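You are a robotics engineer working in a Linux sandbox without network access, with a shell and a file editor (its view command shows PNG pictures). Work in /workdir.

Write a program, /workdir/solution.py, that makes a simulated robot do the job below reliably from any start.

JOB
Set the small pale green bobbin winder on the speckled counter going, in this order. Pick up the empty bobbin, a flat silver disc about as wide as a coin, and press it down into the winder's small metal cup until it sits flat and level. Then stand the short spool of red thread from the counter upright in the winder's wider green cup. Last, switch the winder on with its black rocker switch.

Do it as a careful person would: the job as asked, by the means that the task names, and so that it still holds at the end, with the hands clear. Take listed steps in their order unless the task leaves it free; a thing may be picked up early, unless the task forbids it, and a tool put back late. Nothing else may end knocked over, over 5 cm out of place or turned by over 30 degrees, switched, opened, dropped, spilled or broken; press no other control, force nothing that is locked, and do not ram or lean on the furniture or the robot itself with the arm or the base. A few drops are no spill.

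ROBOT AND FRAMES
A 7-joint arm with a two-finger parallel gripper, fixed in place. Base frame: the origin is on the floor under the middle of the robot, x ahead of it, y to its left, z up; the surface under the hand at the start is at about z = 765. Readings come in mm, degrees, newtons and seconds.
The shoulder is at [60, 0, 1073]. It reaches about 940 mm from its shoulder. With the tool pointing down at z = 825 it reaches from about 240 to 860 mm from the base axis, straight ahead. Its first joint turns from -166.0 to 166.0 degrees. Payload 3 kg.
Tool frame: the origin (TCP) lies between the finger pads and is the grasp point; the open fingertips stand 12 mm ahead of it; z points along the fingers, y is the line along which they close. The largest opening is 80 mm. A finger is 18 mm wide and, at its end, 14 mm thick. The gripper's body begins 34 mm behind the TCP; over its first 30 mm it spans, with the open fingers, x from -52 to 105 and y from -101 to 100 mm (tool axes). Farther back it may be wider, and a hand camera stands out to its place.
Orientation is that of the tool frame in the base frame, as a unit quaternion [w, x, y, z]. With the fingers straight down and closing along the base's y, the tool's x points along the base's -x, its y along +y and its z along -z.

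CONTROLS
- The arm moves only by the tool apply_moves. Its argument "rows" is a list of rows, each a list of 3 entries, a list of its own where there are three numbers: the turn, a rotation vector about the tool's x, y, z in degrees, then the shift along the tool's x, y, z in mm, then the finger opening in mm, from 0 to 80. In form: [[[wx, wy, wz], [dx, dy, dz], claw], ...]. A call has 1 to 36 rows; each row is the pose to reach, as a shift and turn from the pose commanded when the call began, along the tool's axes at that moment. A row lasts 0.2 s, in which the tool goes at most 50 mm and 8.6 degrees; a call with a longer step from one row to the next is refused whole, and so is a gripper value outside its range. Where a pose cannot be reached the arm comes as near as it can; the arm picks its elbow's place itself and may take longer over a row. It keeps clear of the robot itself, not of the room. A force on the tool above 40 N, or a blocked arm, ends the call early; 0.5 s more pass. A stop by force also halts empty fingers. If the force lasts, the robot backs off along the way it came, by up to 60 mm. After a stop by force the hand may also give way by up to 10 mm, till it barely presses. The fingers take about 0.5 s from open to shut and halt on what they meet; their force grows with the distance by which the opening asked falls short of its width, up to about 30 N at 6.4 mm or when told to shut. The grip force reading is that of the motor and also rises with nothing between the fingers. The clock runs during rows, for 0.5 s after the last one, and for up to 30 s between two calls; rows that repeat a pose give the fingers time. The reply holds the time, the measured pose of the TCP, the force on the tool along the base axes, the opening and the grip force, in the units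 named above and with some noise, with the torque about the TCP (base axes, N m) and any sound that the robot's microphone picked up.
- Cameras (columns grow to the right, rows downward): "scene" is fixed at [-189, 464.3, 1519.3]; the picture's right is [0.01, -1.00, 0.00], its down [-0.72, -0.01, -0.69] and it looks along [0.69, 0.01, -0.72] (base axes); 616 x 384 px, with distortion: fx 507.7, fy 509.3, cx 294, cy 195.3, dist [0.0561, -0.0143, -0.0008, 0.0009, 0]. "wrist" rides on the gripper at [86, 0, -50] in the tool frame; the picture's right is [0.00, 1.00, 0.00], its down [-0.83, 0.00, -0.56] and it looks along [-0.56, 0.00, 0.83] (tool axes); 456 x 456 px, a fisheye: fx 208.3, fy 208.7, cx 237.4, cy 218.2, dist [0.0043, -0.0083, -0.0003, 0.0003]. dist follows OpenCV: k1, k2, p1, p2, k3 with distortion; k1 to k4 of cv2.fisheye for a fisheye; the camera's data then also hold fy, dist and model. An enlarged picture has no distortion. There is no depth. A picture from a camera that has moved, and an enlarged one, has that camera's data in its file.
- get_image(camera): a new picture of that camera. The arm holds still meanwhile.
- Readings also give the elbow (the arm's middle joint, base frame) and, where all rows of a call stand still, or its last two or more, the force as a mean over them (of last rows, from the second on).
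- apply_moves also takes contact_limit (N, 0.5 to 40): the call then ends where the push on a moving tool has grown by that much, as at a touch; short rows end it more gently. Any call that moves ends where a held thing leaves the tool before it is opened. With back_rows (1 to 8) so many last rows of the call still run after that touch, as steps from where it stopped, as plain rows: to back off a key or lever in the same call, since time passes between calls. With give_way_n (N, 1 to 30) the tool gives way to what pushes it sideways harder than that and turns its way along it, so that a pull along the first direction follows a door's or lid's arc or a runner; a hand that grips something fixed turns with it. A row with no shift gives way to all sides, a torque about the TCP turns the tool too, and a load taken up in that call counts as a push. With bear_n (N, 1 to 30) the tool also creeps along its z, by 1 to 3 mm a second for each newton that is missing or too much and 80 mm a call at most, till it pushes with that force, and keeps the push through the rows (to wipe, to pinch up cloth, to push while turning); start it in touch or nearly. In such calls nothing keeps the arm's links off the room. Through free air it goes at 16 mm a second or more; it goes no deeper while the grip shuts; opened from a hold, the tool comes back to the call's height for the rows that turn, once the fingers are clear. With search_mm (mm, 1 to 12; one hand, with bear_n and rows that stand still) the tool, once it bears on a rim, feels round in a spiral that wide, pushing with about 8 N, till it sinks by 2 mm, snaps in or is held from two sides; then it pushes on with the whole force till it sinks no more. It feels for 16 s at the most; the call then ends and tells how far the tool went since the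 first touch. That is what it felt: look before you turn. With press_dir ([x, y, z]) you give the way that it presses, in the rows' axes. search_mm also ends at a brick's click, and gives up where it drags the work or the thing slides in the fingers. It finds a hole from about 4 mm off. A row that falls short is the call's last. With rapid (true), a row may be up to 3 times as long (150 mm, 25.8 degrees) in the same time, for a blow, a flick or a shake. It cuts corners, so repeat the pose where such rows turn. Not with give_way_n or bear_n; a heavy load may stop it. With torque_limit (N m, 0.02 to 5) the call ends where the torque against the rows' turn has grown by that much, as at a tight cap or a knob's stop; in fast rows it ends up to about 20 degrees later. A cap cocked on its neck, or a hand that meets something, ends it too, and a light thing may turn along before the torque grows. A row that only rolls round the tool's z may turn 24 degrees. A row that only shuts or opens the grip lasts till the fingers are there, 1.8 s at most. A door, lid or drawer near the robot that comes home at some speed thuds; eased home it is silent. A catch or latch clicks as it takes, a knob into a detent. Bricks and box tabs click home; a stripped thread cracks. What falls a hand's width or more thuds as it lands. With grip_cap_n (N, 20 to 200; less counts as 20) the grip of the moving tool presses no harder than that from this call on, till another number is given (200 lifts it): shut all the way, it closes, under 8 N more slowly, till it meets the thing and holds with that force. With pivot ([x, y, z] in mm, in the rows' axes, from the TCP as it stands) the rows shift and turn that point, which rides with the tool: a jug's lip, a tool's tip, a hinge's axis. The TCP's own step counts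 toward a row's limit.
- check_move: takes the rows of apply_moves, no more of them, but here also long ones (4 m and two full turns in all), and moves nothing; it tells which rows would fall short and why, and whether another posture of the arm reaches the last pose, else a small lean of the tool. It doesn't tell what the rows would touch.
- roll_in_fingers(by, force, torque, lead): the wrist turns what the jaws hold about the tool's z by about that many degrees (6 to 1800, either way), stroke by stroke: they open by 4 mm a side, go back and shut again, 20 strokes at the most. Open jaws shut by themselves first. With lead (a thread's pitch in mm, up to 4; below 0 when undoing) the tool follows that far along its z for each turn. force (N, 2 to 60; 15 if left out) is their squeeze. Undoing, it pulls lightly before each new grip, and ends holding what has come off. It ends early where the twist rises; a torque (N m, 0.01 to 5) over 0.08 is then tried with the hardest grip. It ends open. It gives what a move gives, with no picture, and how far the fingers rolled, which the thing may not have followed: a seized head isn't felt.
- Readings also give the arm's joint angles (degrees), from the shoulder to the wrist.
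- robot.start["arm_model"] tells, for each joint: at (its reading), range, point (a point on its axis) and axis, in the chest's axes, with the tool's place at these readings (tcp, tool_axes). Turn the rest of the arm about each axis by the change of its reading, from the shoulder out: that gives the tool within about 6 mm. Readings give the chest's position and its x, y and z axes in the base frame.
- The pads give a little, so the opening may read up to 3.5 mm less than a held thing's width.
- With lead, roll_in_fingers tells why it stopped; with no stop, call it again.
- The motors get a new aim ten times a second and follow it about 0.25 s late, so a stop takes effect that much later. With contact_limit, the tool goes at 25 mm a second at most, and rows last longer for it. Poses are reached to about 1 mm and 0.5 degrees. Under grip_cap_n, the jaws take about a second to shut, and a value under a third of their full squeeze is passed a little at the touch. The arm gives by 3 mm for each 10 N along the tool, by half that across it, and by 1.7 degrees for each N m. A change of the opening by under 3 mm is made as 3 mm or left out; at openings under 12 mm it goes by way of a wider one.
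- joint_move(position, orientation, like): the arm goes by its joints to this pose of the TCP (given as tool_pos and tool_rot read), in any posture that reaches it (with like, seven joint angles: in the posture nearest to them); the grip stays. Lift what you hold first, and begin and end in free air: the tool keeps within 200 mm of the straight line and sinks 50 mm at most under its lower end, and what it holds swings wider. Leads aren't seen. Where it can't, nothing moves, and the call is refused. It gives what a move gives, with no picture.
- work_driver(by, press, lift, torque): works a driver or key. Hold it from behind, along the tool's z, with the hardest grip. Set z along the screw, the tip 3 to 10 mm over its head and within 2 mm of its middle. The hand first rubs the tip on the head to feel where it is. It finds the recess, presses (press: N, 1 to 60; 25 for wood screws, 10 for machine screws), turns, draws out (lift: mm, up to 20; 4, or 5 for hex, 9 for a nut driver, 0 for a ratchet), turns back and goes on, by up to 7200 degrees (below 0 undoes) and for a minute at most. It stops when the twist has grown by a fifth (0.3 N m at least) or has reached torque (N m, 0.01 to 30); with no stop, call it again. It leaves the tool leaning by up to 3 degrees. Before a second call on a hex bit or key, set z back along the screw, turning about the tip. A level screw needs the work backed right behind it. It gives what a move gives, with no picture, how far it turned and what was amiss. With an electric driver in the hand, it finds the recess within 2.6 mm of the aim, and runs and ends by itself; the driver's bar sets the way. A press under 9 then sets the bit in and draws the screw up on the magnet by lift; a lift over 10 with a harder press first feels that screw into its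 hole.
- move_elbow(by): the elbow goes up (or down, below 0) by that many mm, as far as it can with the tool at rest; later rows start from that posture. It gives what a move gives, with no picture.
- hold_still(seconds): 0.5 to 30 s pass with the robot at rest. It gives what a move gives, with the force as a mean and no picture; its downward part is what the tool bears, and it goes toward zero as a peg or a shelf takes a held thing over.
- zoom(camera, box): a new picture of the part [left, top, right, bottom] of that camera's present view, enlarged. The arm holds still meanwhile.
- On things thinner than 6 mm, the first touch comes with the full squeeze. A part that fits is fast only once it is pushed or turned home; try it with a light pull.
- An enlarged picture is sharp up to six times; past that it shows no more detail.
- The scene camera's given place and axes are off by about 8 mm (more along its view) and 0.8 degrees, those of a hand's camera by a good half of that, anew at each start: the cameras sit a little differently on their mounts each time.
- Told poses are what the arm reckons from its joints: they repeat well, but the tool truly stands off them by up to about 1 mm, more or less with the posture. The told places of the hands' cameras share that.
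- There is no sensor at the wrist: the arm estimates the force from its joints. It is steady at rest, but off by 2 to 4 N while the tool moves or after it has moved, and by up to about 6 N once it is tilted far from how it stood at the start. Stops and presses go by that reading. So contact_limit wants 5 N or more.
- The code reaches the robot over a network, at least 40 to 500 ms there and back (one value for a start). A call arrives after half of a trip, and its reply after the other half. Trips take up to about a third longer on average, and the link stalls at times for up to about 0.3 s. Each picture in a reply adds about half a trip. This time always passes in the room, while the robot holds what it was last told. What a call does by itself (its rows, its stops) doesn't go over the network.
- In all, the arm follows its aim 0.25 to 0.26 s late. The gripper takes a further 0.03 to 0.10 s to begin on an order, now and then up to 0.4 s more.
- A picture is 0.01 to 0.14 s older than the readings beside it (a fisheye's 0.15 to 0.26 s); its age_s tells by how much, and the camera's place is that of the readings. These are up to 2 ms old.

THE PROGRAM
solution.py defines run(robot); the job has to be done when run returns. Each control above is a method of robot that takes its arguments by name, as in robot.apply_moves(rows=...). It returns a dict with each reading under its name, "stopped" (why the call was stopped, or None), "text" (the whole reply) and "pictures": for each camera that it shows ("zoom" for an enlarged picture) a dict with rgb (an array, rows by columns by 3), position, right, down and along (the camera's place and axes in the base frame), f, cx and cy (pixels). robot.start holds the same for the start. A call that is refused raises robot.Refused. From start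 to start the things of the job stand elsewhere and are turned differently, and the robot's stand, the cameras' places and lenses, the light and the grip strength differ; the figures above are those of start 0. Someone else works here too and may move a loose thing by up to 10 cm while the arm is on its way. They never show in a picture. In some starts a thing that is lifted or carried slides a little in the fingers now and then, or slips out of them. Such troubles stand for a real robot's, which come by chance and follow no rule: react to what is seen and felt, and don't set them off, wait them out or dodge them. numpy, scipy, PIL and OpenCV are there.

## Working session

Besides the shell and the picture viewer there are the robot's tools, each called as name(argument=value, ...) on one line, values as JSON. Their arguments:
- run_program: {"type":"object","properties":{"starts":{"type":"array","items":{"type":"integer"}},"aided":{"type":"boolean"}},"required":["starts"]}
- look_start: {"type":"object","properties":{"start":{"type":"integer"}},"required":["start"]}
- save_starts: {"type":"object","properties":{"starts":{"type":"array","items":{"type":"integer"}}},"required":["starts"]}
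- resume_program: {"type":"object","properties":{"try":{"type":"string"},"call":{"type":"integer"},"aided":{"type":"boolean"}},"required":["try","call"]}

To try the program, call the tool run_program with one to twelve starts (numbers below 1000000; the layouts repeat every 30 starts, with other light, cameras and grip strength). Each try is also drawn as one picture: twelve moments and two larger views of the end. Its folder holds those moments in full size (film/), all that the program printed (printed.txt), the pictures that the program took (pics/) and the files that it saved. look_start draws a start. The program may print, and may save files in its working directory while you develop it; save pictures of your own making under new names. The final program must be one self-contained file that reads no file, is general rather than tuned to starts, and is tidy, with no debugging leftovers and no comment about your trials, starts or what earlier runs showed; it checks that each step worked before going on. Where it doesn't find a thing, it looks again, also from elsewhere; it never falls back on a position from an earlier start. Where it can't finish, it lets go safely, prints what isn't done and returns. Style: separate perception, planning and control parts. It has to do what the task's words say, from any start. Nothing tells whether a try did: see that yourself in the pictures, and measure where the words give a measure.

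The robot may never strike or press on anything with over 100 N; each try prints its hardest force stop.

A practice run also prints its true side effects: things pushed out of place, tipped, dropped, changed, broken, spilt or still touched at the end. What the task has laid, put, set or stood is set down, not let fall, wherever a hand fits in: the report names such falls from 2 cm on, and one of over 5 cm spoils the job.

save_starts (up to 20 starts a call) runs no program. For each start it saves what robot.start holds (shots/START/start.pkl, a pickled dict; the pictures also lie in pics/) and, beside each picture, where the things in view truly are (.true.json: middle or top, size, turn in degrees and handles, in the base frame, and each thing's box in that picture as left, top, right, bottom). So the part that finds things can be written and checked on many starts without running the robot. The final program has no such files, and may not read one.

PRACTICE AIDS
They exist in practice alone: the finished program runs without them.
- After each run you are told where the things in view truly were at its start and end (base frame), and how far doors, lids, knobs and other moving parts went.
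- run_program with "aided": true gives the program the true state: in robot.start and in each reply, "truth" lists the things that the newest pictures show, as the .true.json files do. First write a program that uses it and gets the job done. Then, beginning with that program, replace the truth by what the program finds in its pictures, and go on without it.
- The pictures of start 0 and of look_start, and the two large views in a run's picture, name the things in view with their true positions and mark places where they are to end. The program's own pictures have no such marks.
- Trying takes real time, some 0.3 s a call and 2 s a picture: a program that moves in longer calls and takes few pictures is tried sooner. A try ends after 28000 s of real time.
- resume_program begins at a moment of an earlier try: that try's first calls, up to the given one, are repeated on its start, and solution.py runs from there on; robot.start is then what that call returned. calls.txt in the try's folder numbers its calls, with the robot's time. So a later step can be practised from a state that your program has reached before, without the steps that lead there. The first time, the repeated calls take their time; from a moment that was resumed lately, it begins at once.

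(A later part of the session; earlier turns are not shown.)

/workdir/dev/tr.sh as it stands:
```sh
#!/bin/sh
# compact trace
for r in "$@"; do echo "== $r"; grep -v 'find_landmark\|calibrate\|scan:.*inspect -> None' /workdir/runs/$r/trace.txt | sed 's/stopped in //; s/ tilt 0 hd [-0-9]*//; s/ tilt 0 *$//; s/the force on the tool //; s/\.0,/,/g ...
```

run_program(starts=[60,61,62,63,64,65,66,67,68,69], aided=true)

```text
start 60: the program ran to its end; ended at 163 s after 137 calls; force stops 0; side effects: none; picture: runs/046_start60/film.png
truly, at the start (base frame, mm): empty bobbin middle [357.0, 609.0, 771.0], turned -159.0 degrees; bobbin winder bobbin seat top [448.0, 634.0, 811.0], turned -45.0 degrees; thread spool middle [195.0, 621.0, 786.0], turned -74.0 degrees; bobbin winder spool holder top [400.0, 689.0, 808.0], turned -45.0 degrees; bobbin winder power switch middle [400.0, 640.0, 813.0], turned to -7.0 degrees (shut -7.0, open 7.0); sewing machine handwheel middle [236.0, 698.0, 985.0], turned to 0.0 degrees (shut 0.0, open 360.0); thread spool middle [290.0, 431.0, 786.0], turned 45.0 degrees; sewing machine stitch dial middle [131.0, 704.0, 915.0], turned to 0.0 degrees (shut 0.0, open 70.0); thread spool middle [156.0, 792.0, 1071.0], turned 45.0 degrees; laminator reverse button middle [527.0, 463.0, 858.0], slid to -0.0 (shut 0.0, open 3.0); sewing machine power switch middle [230.0, 704.0, 805.0], turned to -7.0 degrees (shut -7.0, open 7.0); bobbin winder spindle cup middle [448.0, 634.0, 811.0], turned to 0.0 degrees (shut 0.0, open 360.0); bobbin winder middle [417.0, 658.0, 794.0], turned -45.0 degrees; card in a laminating pouch middle [495.0, 240.0, 795.0], turned -45.0 degrees; sewing machine middle [94.0, 857.0,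 915.0], turned -45.0 degrees
truly, at the end (base frame, mm): empty bobbin middle [376.0, 587.0, 775.0], turned 4.0 degrees; bobbin winder bobbin seat top [448.0, 634.0, 811.0], turned -45.0 degrees; thread spool middle [195.0, 621.0, 786.0], turned -74.0 degrees; bobbin winder spool holder top [400.0, 689.0, 808.0], turned -45.0 degrees; bobbin winder power switch middle [400.0, 640.0, 813.0], turned to -7.0 degrees (shut -7.0, open 7.0); thread spool middle [290.0, 431.0, 786.0], turned 45.0 degrees; sewing machine handwheel middle [236.0, 698.0, 985.0], turned to 0.0 degrees (shut 0.0, open 360.0); sewing machine stitch dial middle [131.0, 704.0, 915.0], turned to 0.0 degrees (shut 0.0, open 70.0); laminator reverse button middle [527.0, 463.0, 858.0], slid to -0.0 (shut 0.0, open 3.0); sewing machine power switch middle [230.0, 704.0, 805.0], turned to -7.0 degrees (shut -7.0, open 7.0); thread spool middle [156.0, 792.0, 1071.0], turned 45.0 degrees; bobbin winder spindle cup middle [448.0, 634.0, 811.0], turned to 0.0 degrees (shut 0.0, open 360.0); bobbin winder middle [417.0, 658.0, 794.0], turned -45.0 degrees; card in a laminating pouch middle [495.0, 240.0, 795.0], turned -45.0 degrees; sewing machine middle [94.0, 857.0, 915.0], turned -45.0 degrees
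truly, parts that move: bobbin winder power switch turns from -7 (shut) to 7 (open) degrees: -7 at the start, -7 to -7 on the way, -7 at the end; sewing machine handwheel turns from 0 (shut) to 360 (open) degrees: 0 at the start, 0 to 0 on the way, 0 at the end; sewing machine stitch dial turns from 0 (shut) to 70 (open) degrees: 0 at the start, 0 to 0 on the way, 0 at the end; laminator reverse button slides from 0 (shut) to 3 (open) mm: -0 at the start, -0 to -0 on the way, -0 at the end; sewing machine power switch turns from -7 (shut) to 7 (open) degrees: -7 at the start, -7 to -7 on the way, -7 at the end; bobbin winder spindle cup turns from 0 (shut) to 360 (open) degrees: 0 at the start, 0 to 0 on the way, 0 at the end
Stopped because gathered. Not done: seat the bobbin in the metal cup; stand the red spool in the green cup; switch the winder on.

start 61: the program ran to its end; ended at 110 s after 125 calls; force stops 0; side effects: none; picture: runs/046_start61/film.png
truly, at the start (base frame, mm): empty bobbin middle [264.0, 321.0, 771.0], turned 142.0 degrees; bobbin winder bobbin seat top [518.0, 634.0, 811.0], turned -45.0 degrees; thread spool middle [371.0, 601.0, 786.0], turned -36.0 degrees; bobbin winder spool holder top [470.0, 689.0, 808.0], turned -45.0 degrees; bobbin winder power switch middle [470.0, 640.0, 813.0], turned to -7.0 degrees (shut -7.0, open 7.0); sewing machine handwheel middle [307.0, 698.0, 985.0], turned to 0.0 degrees (shut 0.0, open 360.0); sewing machine stitch dial middle [202.0, 704.0, 915.0], turned to 0.0 degrees (shut 0.0, open 70.0); thread spool middle [361.0, 431.0, 786.0], turned 45.0 degrees; thread spool middle [226.0, 792.0, 1071.0], turned 45.0 degrees
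truly, at the end (base frame, mm): empty bobbin middle [405.0, 577.0, 771.0], turned 139.0 degrees; bobbin winder bobbin seat top [518.0, 634.0, 811.0], turned -45.0 degrees; thread spool middle [372.0, 602.0, 786.0], turned -36.0 degrees; bobbin winder spool holder top [470.0, 689.0, 808.0], turned -45.0 degrees; bobbin winder power switch middle [470.0, 640.0, 813.0], turned to -7.0 degrees (shut -7.0, open 7.0); thread spool middle [361.0, 431.0, 786.0], turned 45.0 degrees; sewing machine handwheel middle [307.0, 698.0, 985.0], turned to 0.0 degrees (shut 0.0, open 360.0); sewing machine stitch dial middle [202.0, 704.0, 915.0], turned to 0.0 degrees (shut 0.0, open 70.0); laminator reverse button middle [598.0, 463.0, 858.0], slid to -0.0 (shut 0.0, open 3.0); sewing machine power switch middle [301.0, 704.0, 805.0], turned to -7.0 degrees (shut -7.0, open 7.0); thread spool middle [226.0, 792.0, 1071.0], turned 45.0 degrees; bobbin winder spindle cup middle [518.0, 634.0, 811.0], turned to 0.0 degrees (shut 0.0, open 360.0); bobbin winder middle [488.0, 658.0, 794.0], turned -45.0 degrees; card in a laminating pouch middle [566.0, 240.0, 795.0], turned -45.0 degrees; sewing machine middle [164.0, 857.0, 915.0], turned -45.0 degrees
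truly, parts that move: bobbin winder power switch turns from -7 (shut) to 7 (open) degrees: -7 at the start, -7 to -7 on the way, -7 at the end; sewing machine handwheel turns from 0 (shut) to 360 (open) degrees: 0 at the start, 0 to 0 on the way, 0 at the end; sewing machine stitch dial turns from 0 (shut) to 70 (open) degrees: 0 at the start, 0 to 0 on the way, 0 at the end; sewing machine power switch turns from -7 (shut) to 7 (open) degrees: -7 at the start, -7 to -7 on the way, -7 at the end; laminator reverse button slides from 0 (shut) to 3 (open) mm: -0 at the start, -0 to -0 on the way, -0 at the end; bobbin winder spindle cup turns from 0 (shut) to 360 (open) degrees: 0 at the start, 0 to 0 on the way, 0 at the end
Stopped because gathered. Not done: seat the bobbin in the metal cup; stand the red spool in the green cup; switch the winder on.

start 62: the program ran to its end; ended at 49 s after 44 calls; force stops 0; side effects: none; picture: runs/046_start62/film.png
truly, at the start (base frame, mm): empty bobbin middle [309.0, 322.0, 771.0], turned 125.0 degrees; bobbin winder bobbin seat top [518.0, 634.0, 811.0], turned -45.0 degrees; thread spool middle [477.0, 519.0, 786.0], turned -142.0 degrees; bobbin winder spool holder top [470.0, 689.0, 808.0], turned -45.0 degrees; bobbin winder power switch middle [471.0, 640.0, 813.0], turned to -7.0 degrees (shut -7.0, open 7.0); sewing machine stitch dial middle [202.0, 704.0, 915.0], turned to 0.0 degrees (shut 0.0, open 70.0); leather bookmark middle [-35.0, 700.0, 766.0], turned -45.0 degrees; sewing machine handwheel middle [307.0, 697.0, 985.0], turned to 0.0 degrees (shut 0.0, open 360.0); leather bookmark middle [-74.0, 739.0, 766.0], turned -45.0 degrees
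truly, at the end (base frame, mm): empty bobbin middle [351.0, 333.0, 771.0], turned 146.0 degrees; bobbin winder bobbin seat top [518.0, 634.0, 811.0], turned -45.0 degrees; thread spool middle [477.0, 519.0, 786.0], turned -142.0 degrees; bobbin winder spool holder top [470.0, 689.0, 808.0], turned -45.0 degrees; bobbin winder power switch middle [471.0, 640.0, 813.0], turned to -7.0 degrees (shut -7.0, open 7.0); thread spool middle [361.0, 431.0, 786.0], turned 45.0 degrees; sewing machine handwheel middle [307.0, 697.0, 985.0], turned to 0.0 degrees (shut 0.0, open 360.0); sewing machine stitch dial middle [202.0, 704.0, 915.0], turned to 0.0 degrees (shut 0.0, open 70.0); laminator reverse button middle [598.0, 463.0, 858.0], slid to -0.0 (shut 0.0, open 3.0); sewing machine power switch middle [301.0, 704.0, 805.0], turned to -7.0 degrees (shut -7.0, open 7.0); thread spool middle [226.0, 792.0, 1071.0], turned 45.0 degrees; bobbin winder spindle cup middle [518.0, 634.0, 811.0], turned to 0.0 degrees (shut 0.0, open 360.0); bobbin winder middle [488.0, 658.0, 794.0], turned -45.0 degrees; card in a laminating pouch middle [566.0, 240.0, 795.0], turned -45.0 degrees; sewing machine middle [165.0, 857.0, 915.0], turned -45.0 degrees
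truly, parts that move: bobbin winder power switch turns from -7 (shut) to 7 (open) degrees: -7 at the start, -7 to -7 on the way, -7 at the end; sewing machine stitch dial turns from 0 (shut) to 70 (open) degrees: 0 at the start, 0 to 0 on the way, 0 at the end; sewing machine handwheel turns from 0 (shut) to 360 (open) degrees: 0 at the start, 0 to 0 on the way, 0 at the end; laminator reverse button slides from 0 (shut) to 3 (open) mm: -0 at the start, -0 to -0 on the way, -0 at the end; sewing machine power switch turns from -7 (shut) to 7 (open) degrees: -7 at the start, -7 to -7 on the way, -7 at the end; bobbin winder spindle cup turns from 0 (shut) to 360 (open) degrees: 0 at the start, 0 to 0 on the way, 0 at the end
Stopped because scenario: no route. Not done: seat the bobbin in the metal cup; stand the red spool in the green cup; switch the winder on.

start 63: the program ran to its end; ended at 96 s after 58 calls; force stops 0; side effects: none; picture: runs/046_start63/film.png
truly, at the start (base frame, mm): empty bobbin middle [306.0, 334.0, 771.0], turned -29.0 degrees; bobbin winder bobbin seat top [715.0, 182.0, 811.0], turned -90.0 degrees; thread spool middle [372.0, 378.0, 786.0], turned 99.0 degrees; bobbin winder spool holder top [720.0, 255.0, 808.0], turned -90.0 degrees; bobbin winder power switch middle [685.0, 220.0, 813.0], turned to -7.0 degrees (shut -7.0, open 7.0); card in a laminating pouch middle [470.0, -130.0, 795.0], turned -90.0 degrees; laminator reverse button middle [650.0, 5.0, 858.0], slid to -0.0 (shut 0.0, open 3.0); thread spool middle [460.0, 150.0, 786.0], turned 0.0 degrees; laminator middle [640.0, -130.0, 810.0], turned -90.0 degrees
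truly, at the end (base frame, mm): empty bobbin middle [379.0, 264.0, 771.0], turned -56.0 degrees; bobbin winder bobbin seat top [715.0, 182.0, 811.0], turned -90.0 degrees; thread spool middle [372.0, 378.0, 786.0], turned 99.0 degrees; bobbin winder spool holder top [720.0, 255.0, 808.0], turned -90.0 degrees; bobbin winder power switch middle [685.0, 220.0, 813.0], turned to -7.0 degrees (shut -7.0, open 7.0); thread spool middle [460.0, 150.0, 786.0], turned 0.0 degrees; sewing machine handwheel middle [610.0, 376.0, 985.0], turned to 0.0 degrees (shut 0.0, open 360.0); sewing machine stitch dial middle [540.0, 455.0, 915.0], turned to 0.0 degrees (shut 0.0, open 70.0); laminator reverse button middle [650.0, 5.0, 858.0], slid to -0.0 (shut 0.0, open 3.0); sewing machine power switch middle [610.0, 385.0, 805.0], turned to -7.0 degrees (shut -7.0, open 7.0); thread spool middle [620.0, 500.0, 1071.0], turned 0.0 degrees; bobbin winder spindle cup middle [715.0, 182.0, 811.0], turned to 0.0 degrees (shut 0.0, open 360.0); bobbin winder middle [710.0, 220.0, 794.0], turned -90.0 degrees; card in a laminating pouch middle [470.0, -130.0, 795.0], turned -90.0 degrees; sewing machine middle [623.0, 590.0, 915.0], turned -90.0 degrees
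truly, parts that move: bobbin winder power switch turns from -7 (shut) to 7 (open) degrees: -7 at the start, -7 to -7 on the way, -7 at the end; laminator reverse button slides from 0 (shut) to 3 (open) mm: -0 at the start, -0 to -0 on the way, -0 at the end; sewing machine handwheel turns from 0 (shut) to 360 (open) degrees: 0 at the start, 0 to 0 on the way, 0 at the end; sewing machine stitch dial turns from 0 (shut) to 70 (open) degrees: 0 at the start, 0 to 0 on the way, 0 at the end; sewing machine power switch turns from -7 (shut) to 7 (open) degrees: -7 at the start, -7 to -7 on the way, -7 at the end; bobbin winder spindle cup turns from 0 (shut) to 360 (open) degrees: 0 at the start, 0 to 0 on the way, 0 at the end; sewing machine bobbin door turns from 0 (shut) to 92 (open) degrees: 0 at the start, 0 to 0 on the way, 0 at the end; sewing machine needle bar slides from 0 (shut) to 20 (open) mm: 0.3 at the start, 0.3 to 0.3 on the way, 0.3 at the end
Stopped because scenario: no route. Not done: seat the bobbin in the metal cup; stand the red spool in the green cup; switch the winder on.

start 64: the program ran to its end; ended at 156 s after 94 calls; force stops 0; side effects: bobbin was dragged, not carried; picture: runs/046_start64/film.png
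truly, at the start (base frame, mm): empty bobbin middle [688.0, 200.0, 771.0], turned -112.0 degrees; bobbin winder bobbin seat top [765.0, 82.0, 811.0], turned -90.0 degrees; thread spool middle [386.0, -74.0, 786.0], turned -89.0 degrees; bobbin winder spool holder top [770.0, 155.0, 808.0], turned -90.0 degrees; bobbin winder power switch middle [735.0, 120.0, 813.0], turned to -7.0 degrees (shut -7.0, open 7.0); thread spool middle [510.0, 50.0, 786.0], turned 0.0 degrees; laminator reverse button middle [700.0, -95.0, 858.0], slid to -0.0 (shut 0.0, open 3.0); card in a laminating pouch middle [520.0, -230.0, 795.0], turned -90.0 degrees; sewing machine handwheel middle [660.0, 276.0, 985.0], turned to 0.0 degrees (shut 0.0, open 360.0); laminator middle [690.0, -230.0, 810.0], turned -90.0 degrees; bobbin winder spindle cup middle [765.0, 82.0, 811.0], turned to 0.0 degrees (shut 0.0, open 360.0)
truly, at the end (base frame, mm): empty bobbin middle [656.0, 144.0, 771.0], turned -112.0 degrees; thread spool middle [386.0, -74.0, 786.0], turned -89.0 degrees; bobbin winder spool holder top [770.0, 155.0, 808.0], turned -90.0 degrees; bobbin winder power switch middle [735.0, 120.0, 813.0], turned to -7.0 degrees (shut -7.0, open 7.0); sewing machine power switch middle [660.0, 285.0, 805.0], turned to -7.0 degrees (shut -7.0, open 7.0); bobbin winder middle [760.0, 120.0, 794.0], turned -90.0 degrees; sewing machine handwheel middle [660.0, 276.0, 985.0], turned to 0.0 degrees (shut 0.0, open 360.0); sewing machine stitch dial middle [590.0, 355.0, 915.0], turned to 0.0 degrees (shut 0.0, open 70.0); thread spool middle [510.0, 50.0, 786.0], turned 0.0 degrees; sewing machine middle [673.0, 490.0, 915.0], turned -90.0 degrees; sewing machine cord middle [935.0,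 283.0, 796.0]; bobbin winder cord middle [938.0, 88.0, 796.0]; thread spool middle [670.0, 400.0, 1071.0], turned 0.0 degrees; sewing machine plug middle [1016.0, 250.0, 925.0], turned -90.0 degrees; bobbin winder plug middle [1016.0, 70.0, 925.0], turned -90.0 degrees; laminator middle [690.0, -230.0, 810.0], turned -90.0 degrees
truly, parts that move: bobbin winder power switch turns from -7 (shut) to 7 (open) degrees: -7 at the start, -7 to -7 on the way, -7 at the end; laminator reverse button slides from 0 (shut) to 3 (open) mm: -0 at the start, -0 to -0 on the way, -0 at the end; sewing machine handwheel turns from 0 (shut) to 360 (open) degrees: 0 at the start, 0 to 0 on the way, 0 at the end; bobbin winder spindle cup turns from 0 (shut) to 360 (open) degrees: 0 at the start, 0 to 0 on the way, 0 at the end; sewing machine stitch dial turns from 0 (shut) to 70 (open) degrees: 0 at the start, 0 to 0 on the way, 0 at the end; sewing machine power switch turns from -7 (shut) to 7 (open) degrees: -7 at the start, -7 to -7 on the way, -7 at the end
n _gather
    _take(job,BOBBIN,-15); _put(job,xy,turned,55,drop=17,look=False)
    ~~~~~^^^^^^^^^^^^^^^^
  File "solution.py", line 1880, in _take
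    job.check_load()
    ~~~~~~~~~~~~~~^^
  File "solution.py", line 1665, in check_load
    before, now = self.held, self.eyes.load(self.held)
                             ~~~~~~~~~~~~~~^^^^^^^^^^^
  File "solution.py", line 1829, in g
    try: r=f(*a,**k)
           ~^^^^^^^^
  File "solution.py", line 822, in load
    thing = expected.carried_by(pose)
            ^^^^^^^^^^^^^^^^^^^
AttributeError: 'NoneType' object has no attribute 'carried_by'

start 65: the program ran to its end; ended at 107 s after 120 calls; force stops 0; side effects: none; picture: runs/046_start65/film.png
truly, at the start (base frame, mm): empty bobbin middle [132.0, 574.0, 771.0], turned 61.0 degrees; bobbin winder bobbin seat top [377.0, 634.0, 811.0], turned -45.0 degrees; thread spool middle [110.0, 386.0, 786.0], turned 120.0 degrees; bobbin winder spool holder top [329.0, 689.0, 808.0], turned -45.0 degrees; bobbin winder power switch middle [329.0, 640.0, 813.0], turned to -7.0 degrees (shut -7.0, open 7.0); card in a laminating pouch middle [424.0, 240.0, 795.0], turned -45.0 degrees; laminator reverse button middle [456.0, 463.0, 858.0], slid to -0.0 (shut 0.0, open 3.0)
truly, at the end (base frame, mm): empty bobbin middle [252.0, 606.0, 771.0], turned 86.0 degrees; bobbin winder bobbin seat top [377.0, 634.0, 811.0], turned -45.0 degrees; thread spool middle [110.0, 386.0, 786.0], turned 120.0 degrees; bobbin winder spool holder top [329.0, 689.0, 808.0], turned -45.0 degrees; bobbin winder power switch middle [329.0, 640.0, 813.0], turned to -7.0 degrees (shut -7.0, open 7.0); thread spool middle [219.0, 431.0, 786.0], turned 45.0 degrees; sewing machine handwheel middle [165.0, 698.0, 985.0], turned to 0.0 degrees (shut 0.0, open 360.0); sewing machine stitch dial middle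 [60.0, 704.0, 915.0], turned to 0.0 degrees (shut 0.0, open 70.0); laminator reverse button middle [456.0, 463.0, 858.0], slid to -0.0 (shut 0.0, open 3.0); sewing machine power switch middle [159.0, 704.0, 805.0], turned to -7.0 degrees (shut -7.0, open 7.0); thread spool middle [85.0, 792.0, 1071.0], turned 45.0 degrees; bobbin winder spindle cup middle [377.0, 634.0, 811.0], turned to 0.0 degrees (shut 0.0, open 360.0); bobbin winder middle [346.0, 658.0, 794.0], turned -45.0 degrees; card in a laminating pouch middle [424.0, 240.0, 795.0], turned -45.0 degrees; sewing machine middle [23.0, 857.0, 915.0], turned -45.0 degrees
truly, parts that move: bobbin winder power switch turns from -7 (shut) to 7 (open) degrees: -7 at the start, -7 to -7 on the way, -7 at the end; laminator reverse button slides from 0 (shut) to 3 (open) mm: -0 at the start, -0 to -0 on the way, -0 at the end; sewing machine handwheel turns from 0 (shut) to 360 (open) degrees: 0 at the start, 0 to 0 on the way, 0 at the end; sewing machine stitch dial turns from 0 (shut) to 70 (open) degrees: 0 at the start, 0 to 0 on the way, 0 at the end; sewing machine power switch turns from -7 (shut) to 7 (open) degrees: -7 at the start, -7 to -7 on the way, -7 at the end; bobbin winder spindle cup turns from 0 (shut) to 360 (open) degrees: 0 at the start, 0 to 0 on the way, 0 at the end
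Stopped because gathered. Not done: seat the bobbin in the metal cup; stand the red spool in the green cup; switch the winder on.

start 66: the program ran to its end; ended at 50 s after 44 calls; force stops 0; side effects: none; picture: runs/046_start66/film.png
truly, at the start (base frame, mm): empty bobbin middle [248.0, 421.0, 771.0], turned -169.0 degrees; bobbin winder bobbin seat top [518.0, 634.0, 811.0], turned -45.0 degrees; thread spool middle [342.0, 238.0, 786.0], turned -41.0 degrees; bobbin winder spool holder top [470.0, 689.0, 808.0], turned -45.0 degrees; bobbin winder power switch middle [471.0, 640.0, 813.0], turned to -7.0 degrees (shut -7.0, open 7.0); card in a laminating pouch middle [566.0, 240.0, 795.0], turned -45.0 degrees; thread spool middle [361.0, 431.0, 786.0], turned 45.0 degrees; laminator reverse button middle [598.0, 463.0, 858.0], slid to -0.0 (shut 0.0, open 3.0)
truly, at the end (base frame, mm): empty bobbin middle [250.0, 431.0, 771.0], turned -168.0 degrees; bobbin winder bobbin seat top [518.0, 634.0, 811.0], turned -45.0 degrees; thread spool middle [342.0, 238.0, 786.0], turned -41.0 degrees; bobbin winder spool holder top [470.0, 689.0, 808.0], turned -45.0 degrees; bobbin winder power switch middle [471.0, 640.0, 813.0], turned to -7.0 degrees (shut -7.0, open 7.0); thread spool middle [361.0, 431.0, 786.0], turned 45.0 degrees; sewing machine handwheel middle [307.0, 697.0, 985.0], turned to 0.0 degrees (shut 0.0, open 360.0); sewing machine stitch dial middle [202.0, 704.0, 915.0], turned to 0.0 degrees (shut 0.0, open 70.0); laminator reverse button middle [598.0, 463.0, 858.0], slid to -0.0 (shut 0.0, open 3.0); sewing machine power switch middle [301.0, 704.0, 805.0], turned to -7.0 degrees (shut -7.0, open 7.0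); thread spool middle [226.0, 792.0, 1071.0], turned 45.0 degrees; bobbin winder spindle cup middle [518.0, 634.0, 811.0], turned to 0.0 degrees (shut 0.0, open 360.0); bobbin winder middle [488.0, 658.0, 794.0], turned -45.0 degrees; card in a laminating pouch middle [566.0, 240.0, 795.0], turned -45.0 degrees; sewing machine middle [165.0, 857.0, 915.0], turned -45.0 degrees
truly, parts that move: bobbin winder power switch turns from -7 (shut) to 7 (open) degrees: -7 at the start, -7 to -7 on the way, -7 at the end; laminator reverse button slides from 0 (shut) to 3 (open) mm: -0 at the start, -0 to -0 on the way, -0 at the end; sewing machine handwheel turns from 0 (shut) to 360 (open) degrees: 0 at the start, 0 to 0 on the way, 0 at the end; sewing machine stitch dial turns from 0 (shut) to 70 (open) degrees: 0 at the start, 0 to 0 on the way, 0 at the end; sewing machine power switch turns from -7 (shut) to 7 (open) degrees: -7 at the start, -7 to -7 on the way, -7 at the end; bobbin winder spindle cup turns from 0 (shut) to 360 (open) degrees: 0 at the start, 0 to 0 on the way, 0 at the end
Stopped because scenario: no route. Not done: seat the bobbin in the metal cup; stand the red spool in the green cup; switch the winder on.

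start 67: the program ran to its end; ended at 117 s after 128 calls; force stops 0; side effects: bobbin was not pressed home; picture: runs/046_start67/film.png
truly, at the start (base frame, mm): empty bobbin middle [380.0, 325.0, 771.0], turned -4.0 degrees; bobbin winder bobbin seat top [765.0, 132.0, 811.0], turned -90.0 degrees; thread spool middle [381.0, -9.0, 786.0], turned -31.0 degrees; bobbin winder spool holder top [770.0, 205.0, 808.0], turned -90.0 degrees; bobbin winder power switch middle [735.0, 170.0, 813.0], turned to -7.0 degrees (shut -7.0, open 7.0); sewing machine handwheel middle [660.0, 326.0, 985.0], turned to 0.0 degrees (shut 0.0, open 360.0); sewing machine stitch dial middle [590.0, 405.0, 915.0], turned to 0.0 degrees (shut 0.0, open 70.0); thread spool middle [670.0, 450.0, 1071.0], turned 0.0 degrees; thread spool middle [510.0, 100.0, 786.0], turned 0.0 degrees; sewing machine power switch middle [660.0, 335.0, 805.0], turned to -7.0 degrees (shut -7.0, open 7.0); sewing machine middle [673.0, 540.0, 915.0], turned -90.0 degrees
truly, at the end (base frame, mm): empty bobbin middle [453.0, 245.0, 771.0], turned 161.0 degrees; bobbin winder bobbin seat top [765.0, 132.0, 811.0], turned -90.0 degrees; thread spool middle [381.0, -9.0, 786.0], turned -31.0 degrees; bobbin winder spool holder top [770.0, 205.0, 808.0], turned -90.0 degrees; bobbin winder power switch middle [735.0, 170.0, 813.0], turned to -7.0 degrees (shut -7.0, open 7.0); thread spool middle [510.0, 100.0, 786.0], turned 0.0 degrees; sewing machine handwheel middle [660.0, 326.0, 985.0], turned to 0.0 degrees (shut 0.0, open 360.0); sewing machine stitch dial middle [590.0, 405.0, 915.0], turned to 0.0 degrees (shut 0.0, open 70.0); laminator reverse button middle [700.0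, -45.0, 858.0], slid to -0.0 (shut 0.0, open 3.0); sewing machine power switch middle [660.0, 335.0, 805.0], turned to -7.0 degrees (shut -7.0, open 7.0); thread spool middle [670.0, 450.0, 1071.0], turned 0.0 degrees; bobbin winder spindle cup middle [765.0, 132.0, 811.0], turned to 0.0 degrees (shut 0.0, open 360.0); bobbin winder middle [760.0, 170.0, 794.0], turned -90.0 degrees; card in a laminating pouch middle [520.0, -180.0, 795.0], turned -90.0 degrees; sewing machine middle [673.0, 540.0, 915.0], turned -90.0 degrees
truly, parts that move: bobbin winder power switch turns from -7 (shut) to 7 (open) degrees: -7 at the start, -7 to -7 on the way, -7 at the end; sewing machine handwheel turns from 0 (shut) to 360 (open) degrees: 0 at the start, 0 to 0 on the way, 0 at the end; sewing machine stitch dial turns from 0 (shut) to 70 (open) degrees: 0 at the start, 0 to 0 on the way, 0 at the end; sewing machine power switch turns from -7 (shut) to 7 (open) degrees: -7 at the start, -7 to -7 on the way, -7 at the end; laminator reverse button slides from 0 (shut) to 3 (open) mm: -0 at the start, -0 to -0 on the way, -0 at the end; bobbin winder spindle cup turns from 0 (shut) to 360 (open) degrees: 0 at the start, 0 to 0 on the way, 0 at the end; sewing machine bobbin door turns from 0 (shut) to 92 (open) degrees: 0 at the start, 0 to 0 on the way, 0 at the end
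Stopped because gathered. Not done: seat the bobbin in the metal cup; stand the red spool in the green cup; switch the winder on.

start 68: the program ran to its end; ended at 52 s after 44 calls; force stops 0; side effects: none; picture: runs/046_start68/film.png
truly, at the start (base frame, mm): empty bobbin middle [340.0, 238.0, 771.0], turned -162.0 degrees; bobbin winder bobbin seat top [518.0, 634.0, 811.0], turned -45.0 degrees; thread spool middle [397.0, 610.0, 786.0], turned 136.0 degrees; bobbin winder spool holder top [470.0, 689.0, 808.0], turned -45.0 degrees; bobbin winder power switch middle [470.0, 640.0, 813.0], turned to -7.0 degrees (shut -7.0, open 7.0); card in a laminating pouch middle [566.0, 240.0, 795.0], turned -45.0 degrees
truly, at the end (base frame, mm): empty bobbin middle [348.0, 333.0, 771.0], turned -155.0 degrees; bobbin winder bobbin seat top [518.0, 634.0, 811.0], turned -45.0 degrees; thread spool middle [397.0, 610.0, 786.0], turned 136.0 degrees; bobbin winder spool holder top [470.0, 689.0, 808.0], turned -45.0 degrees; bobbin winder power switch middle [470.0, 640.0, 813.0], turned to -7.0 degrees (shut -7.0, open 7.0); thread spool middle [361.0, 431.0, 786.0], turned 45.0 degrees; sewing machine handwheel middle [307.0, 698.0, 985.0], turned to 0.0 degrees (shut 0.0, open 360.0); sewing machine stitch dial middle [202.0, 704.0, 915.0], turned to 0.0 degrees (shut 0.0, open 70.0); laminator reverse button middle [598.0, 463.0, 858.0], slid to -0.0 (shut 0.0, open 3.0); sewing machine power switch middle [301.0, 704.0, 805.0], turned to -7.0 degrees (shut -7.0, open 7.0); bobbin winder spindle cup middle [518.0, 634.0, 811.0], turned to 0.0 degrees (shut 0.0, open 360.0); bobbin winder middle [488.0, 658.0, 794.0], turned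 -45.0 degrees; card in a laminating pouch middle [566.0, 240.0, 795.0], turned -45.0 degrees; sewing machine middle [164.0, 857.0, 915.0], turned -45.0 degrees
truly, parts that move: bobbin winder power switch turns from -7 (shut) to 7 (open) degrees: -7 at the start, -7 to -7 on the way, -7 at the end; sewing machine handwheel turns from 0 (shut) to 360 (open) degrees: 0 at the start, 0 to 0 on the way, 0 at the end; sewing machine stitch dial turns from 0 (shut) to 70 (open) degrees: 0 at the start, 0 to 0 on the way, 0 at the end; laminator reverse button slides from 0 (shut) to 3 (open) mm: -0 at the start, -0 to -0 on the way, -0 at the end; bobbin winder spindle cup turns from 0 (shut) to 360 (open) degrees: 0 at the start, 0 to 0 on the way, 0 at the end; sewing machine power switch turns from -7 (shut) to 7 (open) degrees: -7 at the start, -7 to -7 on the way, -7 at the end; thread drawer slides from 0 (shut) to 379 (open) mm: 0 at the start, 0 to 0 on the way, 0 at the end; bobbins drawer slides from 0 (shut) to 379 (open) mm: 0 at the start, 0 to 0 on the way, 0 at the end
Stopped because scenario: no route. Not done: seat the bobbin in the metal cup; stand the red spool in the green cup; switch the winder on.

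start 69: the program ran to its end; ended at 134 s after 142 calls; force stops 0; side effects: none; picture: runs/046_start69/film.png
truly, at the start (base frame, mm): empty bobbin middle [348.0, 523.0, 771.0], turned 2.0 degrees; bobbin winder bobbin seat top [412.0, 599.0, 811.0], turned -45.0 degrees; thread spool middle [132.0, 546.0, 786.0], turned 90.0 degrees; bobbin winder spool holder top [364.0, 654.0, 808.0], turned -45.0 degrees; bobbin winder power switch middle [364.0, 605.0, 813.0], turned to -7.0 degrees (shut -7.0, open 7.0); thread spool middle [120.0, 757.0, 1071.0], turned 45.0 degrees; sewing machine handwheel middle [201.0, 662.0, 985.0], turned to 0.0 degrees (shut 0.0, open 360.0); sewing machine stitch dial middle [96.0, 668.0, 915.0], turned to 0.0 degrees (shut 0.0, open 70.0); sewing machine middle [59.0, 822.0, 915.0], turned -45.0 degrees; sewing machine reverse button middle [-94.0, 882.0, 985.0], slid to -0.0 (shut 0.0, open 3.0); sewing machine start button middle [-94.0, 882.0, 950.0], slid to -0.0 (shut 0.0, open 3.0); sewing machine power switch middle [195.0, 668.0, 805.0], turned to -7.0 degrees (shut -7.0, open 7.0); leather bookmark middle [-141.0, 665.0, 766.0], turned -45.0 degrees
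truly, at the end (base frame, mm): 
truly, parts that move: bobbin winder power switch turns from -7 (shut) to 7 (open) degrees: -7 at the start, -7 to -7 on the way, -7 at the end; sewing machine handwheel turns from 0 (shut) to 360 (open) degrees: 0 at the start, 0 to 0 on the way, 0 at the end; sewing machine stitch dial turns from 0 (shut) to 70 (open) degrees: 0 at the start, 0 to 0 on the way, 0 at the end; sewing machine reverse button slides from 0 (shut) to 3 (open) mm: -0 at the start, -0 to -0 on the way, -0 at the end; sewing machine start button slides from 0 (shut) to 3 (open) mm: -0 at the start, -0 to -0 on the way, -0 at the end; sewing machine power switch turns from -7 (shut) to 7 (open) degrees: -7 at the start, -7 to -7 on the way, -7 at the end; bobbin winder spindle cup turns from 0 (shut) to 360 (open) degrees: 0 at the start, 0 to 0 on the way, 0 at the end; laminator reverse button slides from 0 (shut) to 3 (open) mm: -0 at the start, -0 to -0 on the way, -0 at the end
Stopped because gathered. Not done: seat the bobbin in the metal cup; stand the red spool in the green cup; switch the winder on.
```

```bash
cd /workdir; dev/tr.sh 046_start64 | grep -v Traceback | head -24; for k in 60 61 65 67 69; do dev/tr.sh 046_start$k | sed -n '1p;/PUT\|stop/p;/ AT /,$p' | cut -c1-140 | head -16; done
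```

```text
== 046_start64
 1.2 #3 survey.rough_winder -> frame [3.8, -24.1, 0] -2.2 
 26.2 #16 survey.exact_winder -> frame [-1.9, -0.1, 0] 0.4 
 26.2 SCENARIO g4
 30.5 #18 look_into_cup:bobbin.inspect -> None 
 34.8 #29 scan:bobbin.inspect -> bobbin [-80.6, -73.9, 5.9] TRUE [-80, -72, 6]
 34.8 #29 .scan -> bobbin [-80.6, -73.9, 5.9] TRUE [-80, -72, 6]
 34.8 grasp -> None
 34.8 #29 pick_up.elbow_swing -> None (4s)
 52.4 #31 look_into_cup:bobbin.inspect -> None 
 56.4 #42 scan:bobbin.inspect -> bobbin [-80.4, -73.9, 5.9] TRUE [-80, -72, 6]
 56.4 #42 .scan -> bobbin [-80.4, -73.9, 5.9] TRUE [-80, -72, 6]
 56.4 grasp -> None
 56.4 #42 pick_up.elbow_swing -> None (4s)
 73.8 #44 look_into_cup:bobbin.inspect -> None 
 77.9 #55 scan:bobbin.inspect -> bobbin [-80.6, -73.7, 5.9] TRUE [-80, -72, 6]
 77.9 #55 .scan -> bobbin [-80.6, -73.7, 5.9] TRUE [-80, -72, 6]
 77.9 grasp -> None
 77.9 #55 pick_up.elbow_swing -> None (4s)
 95.4 #57 look_into_cup:bobbin.inspect -> None 
 99.5 #68 scan:bobbin.inspect -> bobbin [-80.4, -73.8, 5.9] TRUE [-80, -72, 6]
 99.5 #68 .scan -> bobbin [-80.4, -73.8, 5.9] TRUE [-80, -72, 6]
 99.5 grasp -> None
 99.5 #68 pick_up.elbow_swing -> None (4s)
== 046_start60
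 70.9 PUT
115.0 AT TRUE [20.3, -79.1, 10] tilt 90
124.5 #119 .inspect -> bobbin [21.6, -79, 10.3] tilt 90 hd 139 TRUE [20.3, -79.1, 10] tilt 90 
128.1 #121 .inspect -> None 
131.6 #123 .inspect -> bobbin [20.2, -79.7, 10.3] tilt 90 hd -41 TRUE [20.3, -79.1, 10] tilt 90 
139.4 #126 .inspect -> bobbin [21.2, -78.3, 10.4] tilt 91 hd 138 TRUE [20.3, -79.1, 10] tilt 90 
142.9 #128 look_into_cup:bobbin.inspect -> None 
146.6 #130 .inspect -> None 
151.0 #132 .inspect -> None 
153.9 #134 .inspect -> None 
158.4 #136 .inspect -> None 
== 046_start61
 46.1 PUT
 76.9 AT TRUE [-1.6, -115.2, 6] tilt 180
 81.8 #109 .inspect -> bobbin [-2.3, -114.5, 5.9] TRUE [-1.6, -115.2, 6] tilt 180 
 84.6 #111 .inspect -> bobbin [-2.1, -114.7, 5.9] TRUE [-1.6, -115.2, 6] tilt 180 
 87.4 #113 .inspect -> bobbin [-2.4, -114.8, 5.9] TRUE [-1.6, -115.2, 6] tilt 180 
 94.1 #116 .inspect -> bobbin [-2.4, -114.2, 5.9] TRUE [-1.6, -115.2, 6] tilt 180 
 96.7 #118 look_into_cup:bobbin.inspect -> None 
100.0 #120 .inspect -> None 
103.9 #122 .inspect -> bobbin [36.7, 11.6, 57.5] tilt 47 hd 138 TRUE [-1.6, -115.2, 6] tilt 180 
106.3 #124 .inspect -> None 
== 046_start65
 43.7 PUT
 69.9 AT TRUE [-30.6, -103.2, 6] tilt 180
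 74.0 #102 .inspect -> bobbin [-29.5, -103.9, 5.9] TRUE [-30.6, -103.2, 6] tilt 180 
 76.8 #104 .inspect -> bobbin [-29.3, -104, 5.9] TRUE [-30.6, -103.2, 6] tilt 180 
 79.5 #106 .inspect -> bobbin [-29.6, -103.8, 5.9] TRUE [-30.6, -103.2, 6] tilt 180 
 87.2 #109 .inspect -> bobbin [-28.1, -102.9, 5.9] TRUE [-30.6, -103.2, 6] tilt 180 
 89.7 #111 look_into_cup:bobbin.inspect -> None 
 93.0 #113 .inspect -> bobbin [43.1, 5.4, 57.7] tilt 51 hd 46 TRUE [-30.6, -103.2, 6] tilt 180 
 96.7 #115 .inspect -> bobbin [37.3, 7.3, 57.6] tilt 49 hd 90 TRUE [-30.6, -103.2, 6] tilt 180 
 99.2 #117 .inspect -> bobbin [39, 10.7, 57.8] tilt 68 hd 73 TRUE [-30.6, -103.2, 6] tilt 180 
103.2 #119 .inspect -> None 
== 046_start67
 45.0 PUT
 77.0 AT TRUE [-75, -307, 6] tilt 180
 83.9 #110 .inspect -> bobbin [-74.7, -307.7, 5.9] TRUE [-75, -307, 6] tilt 180 
 86.8 #112 .inspect -> bobbin [-75.7, -307.6, 5.9] TRUE [-75, -307, 6] tilt 180 
 89.7 #114 .inspect -> bobbin [-75.9, -306.7, 5.9] TRUE [-75, -307, 6] tilt 180 
 96.4 #117 .inspect -> bobbin [-74.8, -307.1, 5.9] TRUE [-75, -307, 6] tilt 180 
 99.1 #119 look_into_cup:bobbin.inspect -> None 
102.4 #121 .inspect -> None 
106.3 #123 .inspect -> bobbin [35.4, 8.6, 57.7] tilt 52 hd 119 TRUE [-75, -307, 6] tilt 180 
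108.8 #125 .inspect -> bobbin [36.6, 13, 57.8] tilt 68 hd 75 TRUE [-75, -307, 6] tilt 180 
113.0 #127 .inspect -> None 
== 046_start69
 65.4 PUT
 95.6 AT TRUE [41.5, -108.8, 30] tilt 70
100.2 #124 .inspect -> None 
103.3 #126 .inspect -> None 
106.4 #128 .inspect -> None 
113.3 #131 .inspect -> None 
116.3 #133 look_into_cup:bobbin.inspect -> None 
119.6 #135 .inspect -> None 
123.5 #137 .inspect -> bobbin [37.3, 7.9, 57.6] tilt 49 hd 121 TRUE [41.5, -108.8, 30] tilt 70 
125.9 #139 .inspect -> bobbin [39.2, 11.2, 57.7] tilt 69 hd 75 TRUE [41.5, -108.8, 30] tilt 70 
130.0 #141 .inspect -> None 
```

View /workdir/runs/046_start69/film.png

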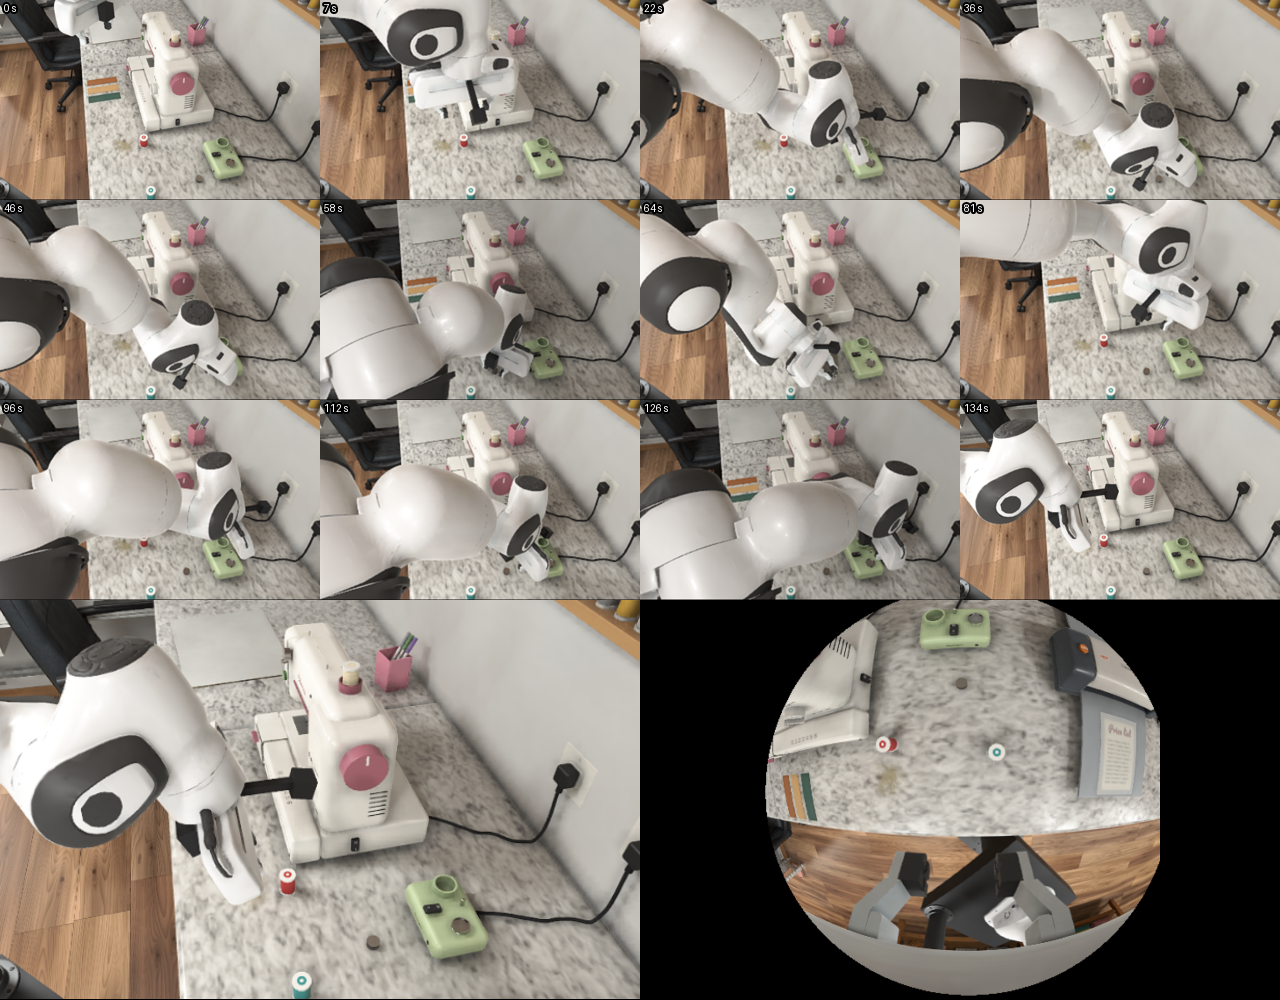

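```bash
cd /workdir && ls && wc -l src/* && cat build.sh && ls runs | tail -5
```

```text
build.sh
dev
m0.png
m1.png
m2.png
m3.png
m4.png
old
pics
runs
shots
solution.py
src
start0
tab.py
tab2.py
v.png
   19 src/p0_head.py
   99 src/p1_geometry.py
   90 src/p1b_things.py
   89 src/p2a_view.py
  140 src/p2b_find.py
  250 src/p2c_spool.py
  149 src/p2d_eyes.py
  204 src/p3_planning.py
  287 src/p3b_planner.py
  119 src/p4_control.py
  334 src/p5_task.py
 1780 total
#!/bin/sh
cd /workdir; cat src/p*.py > solution.py; [ "$1" = final ] || cat dev/trace.py "$@" >> solution.py; python -c "import ast;ast.parse(open('solution.py').read())" && wc -l solution.py
046_start65
046_start66
046_start67
046_start68
046_start69
```

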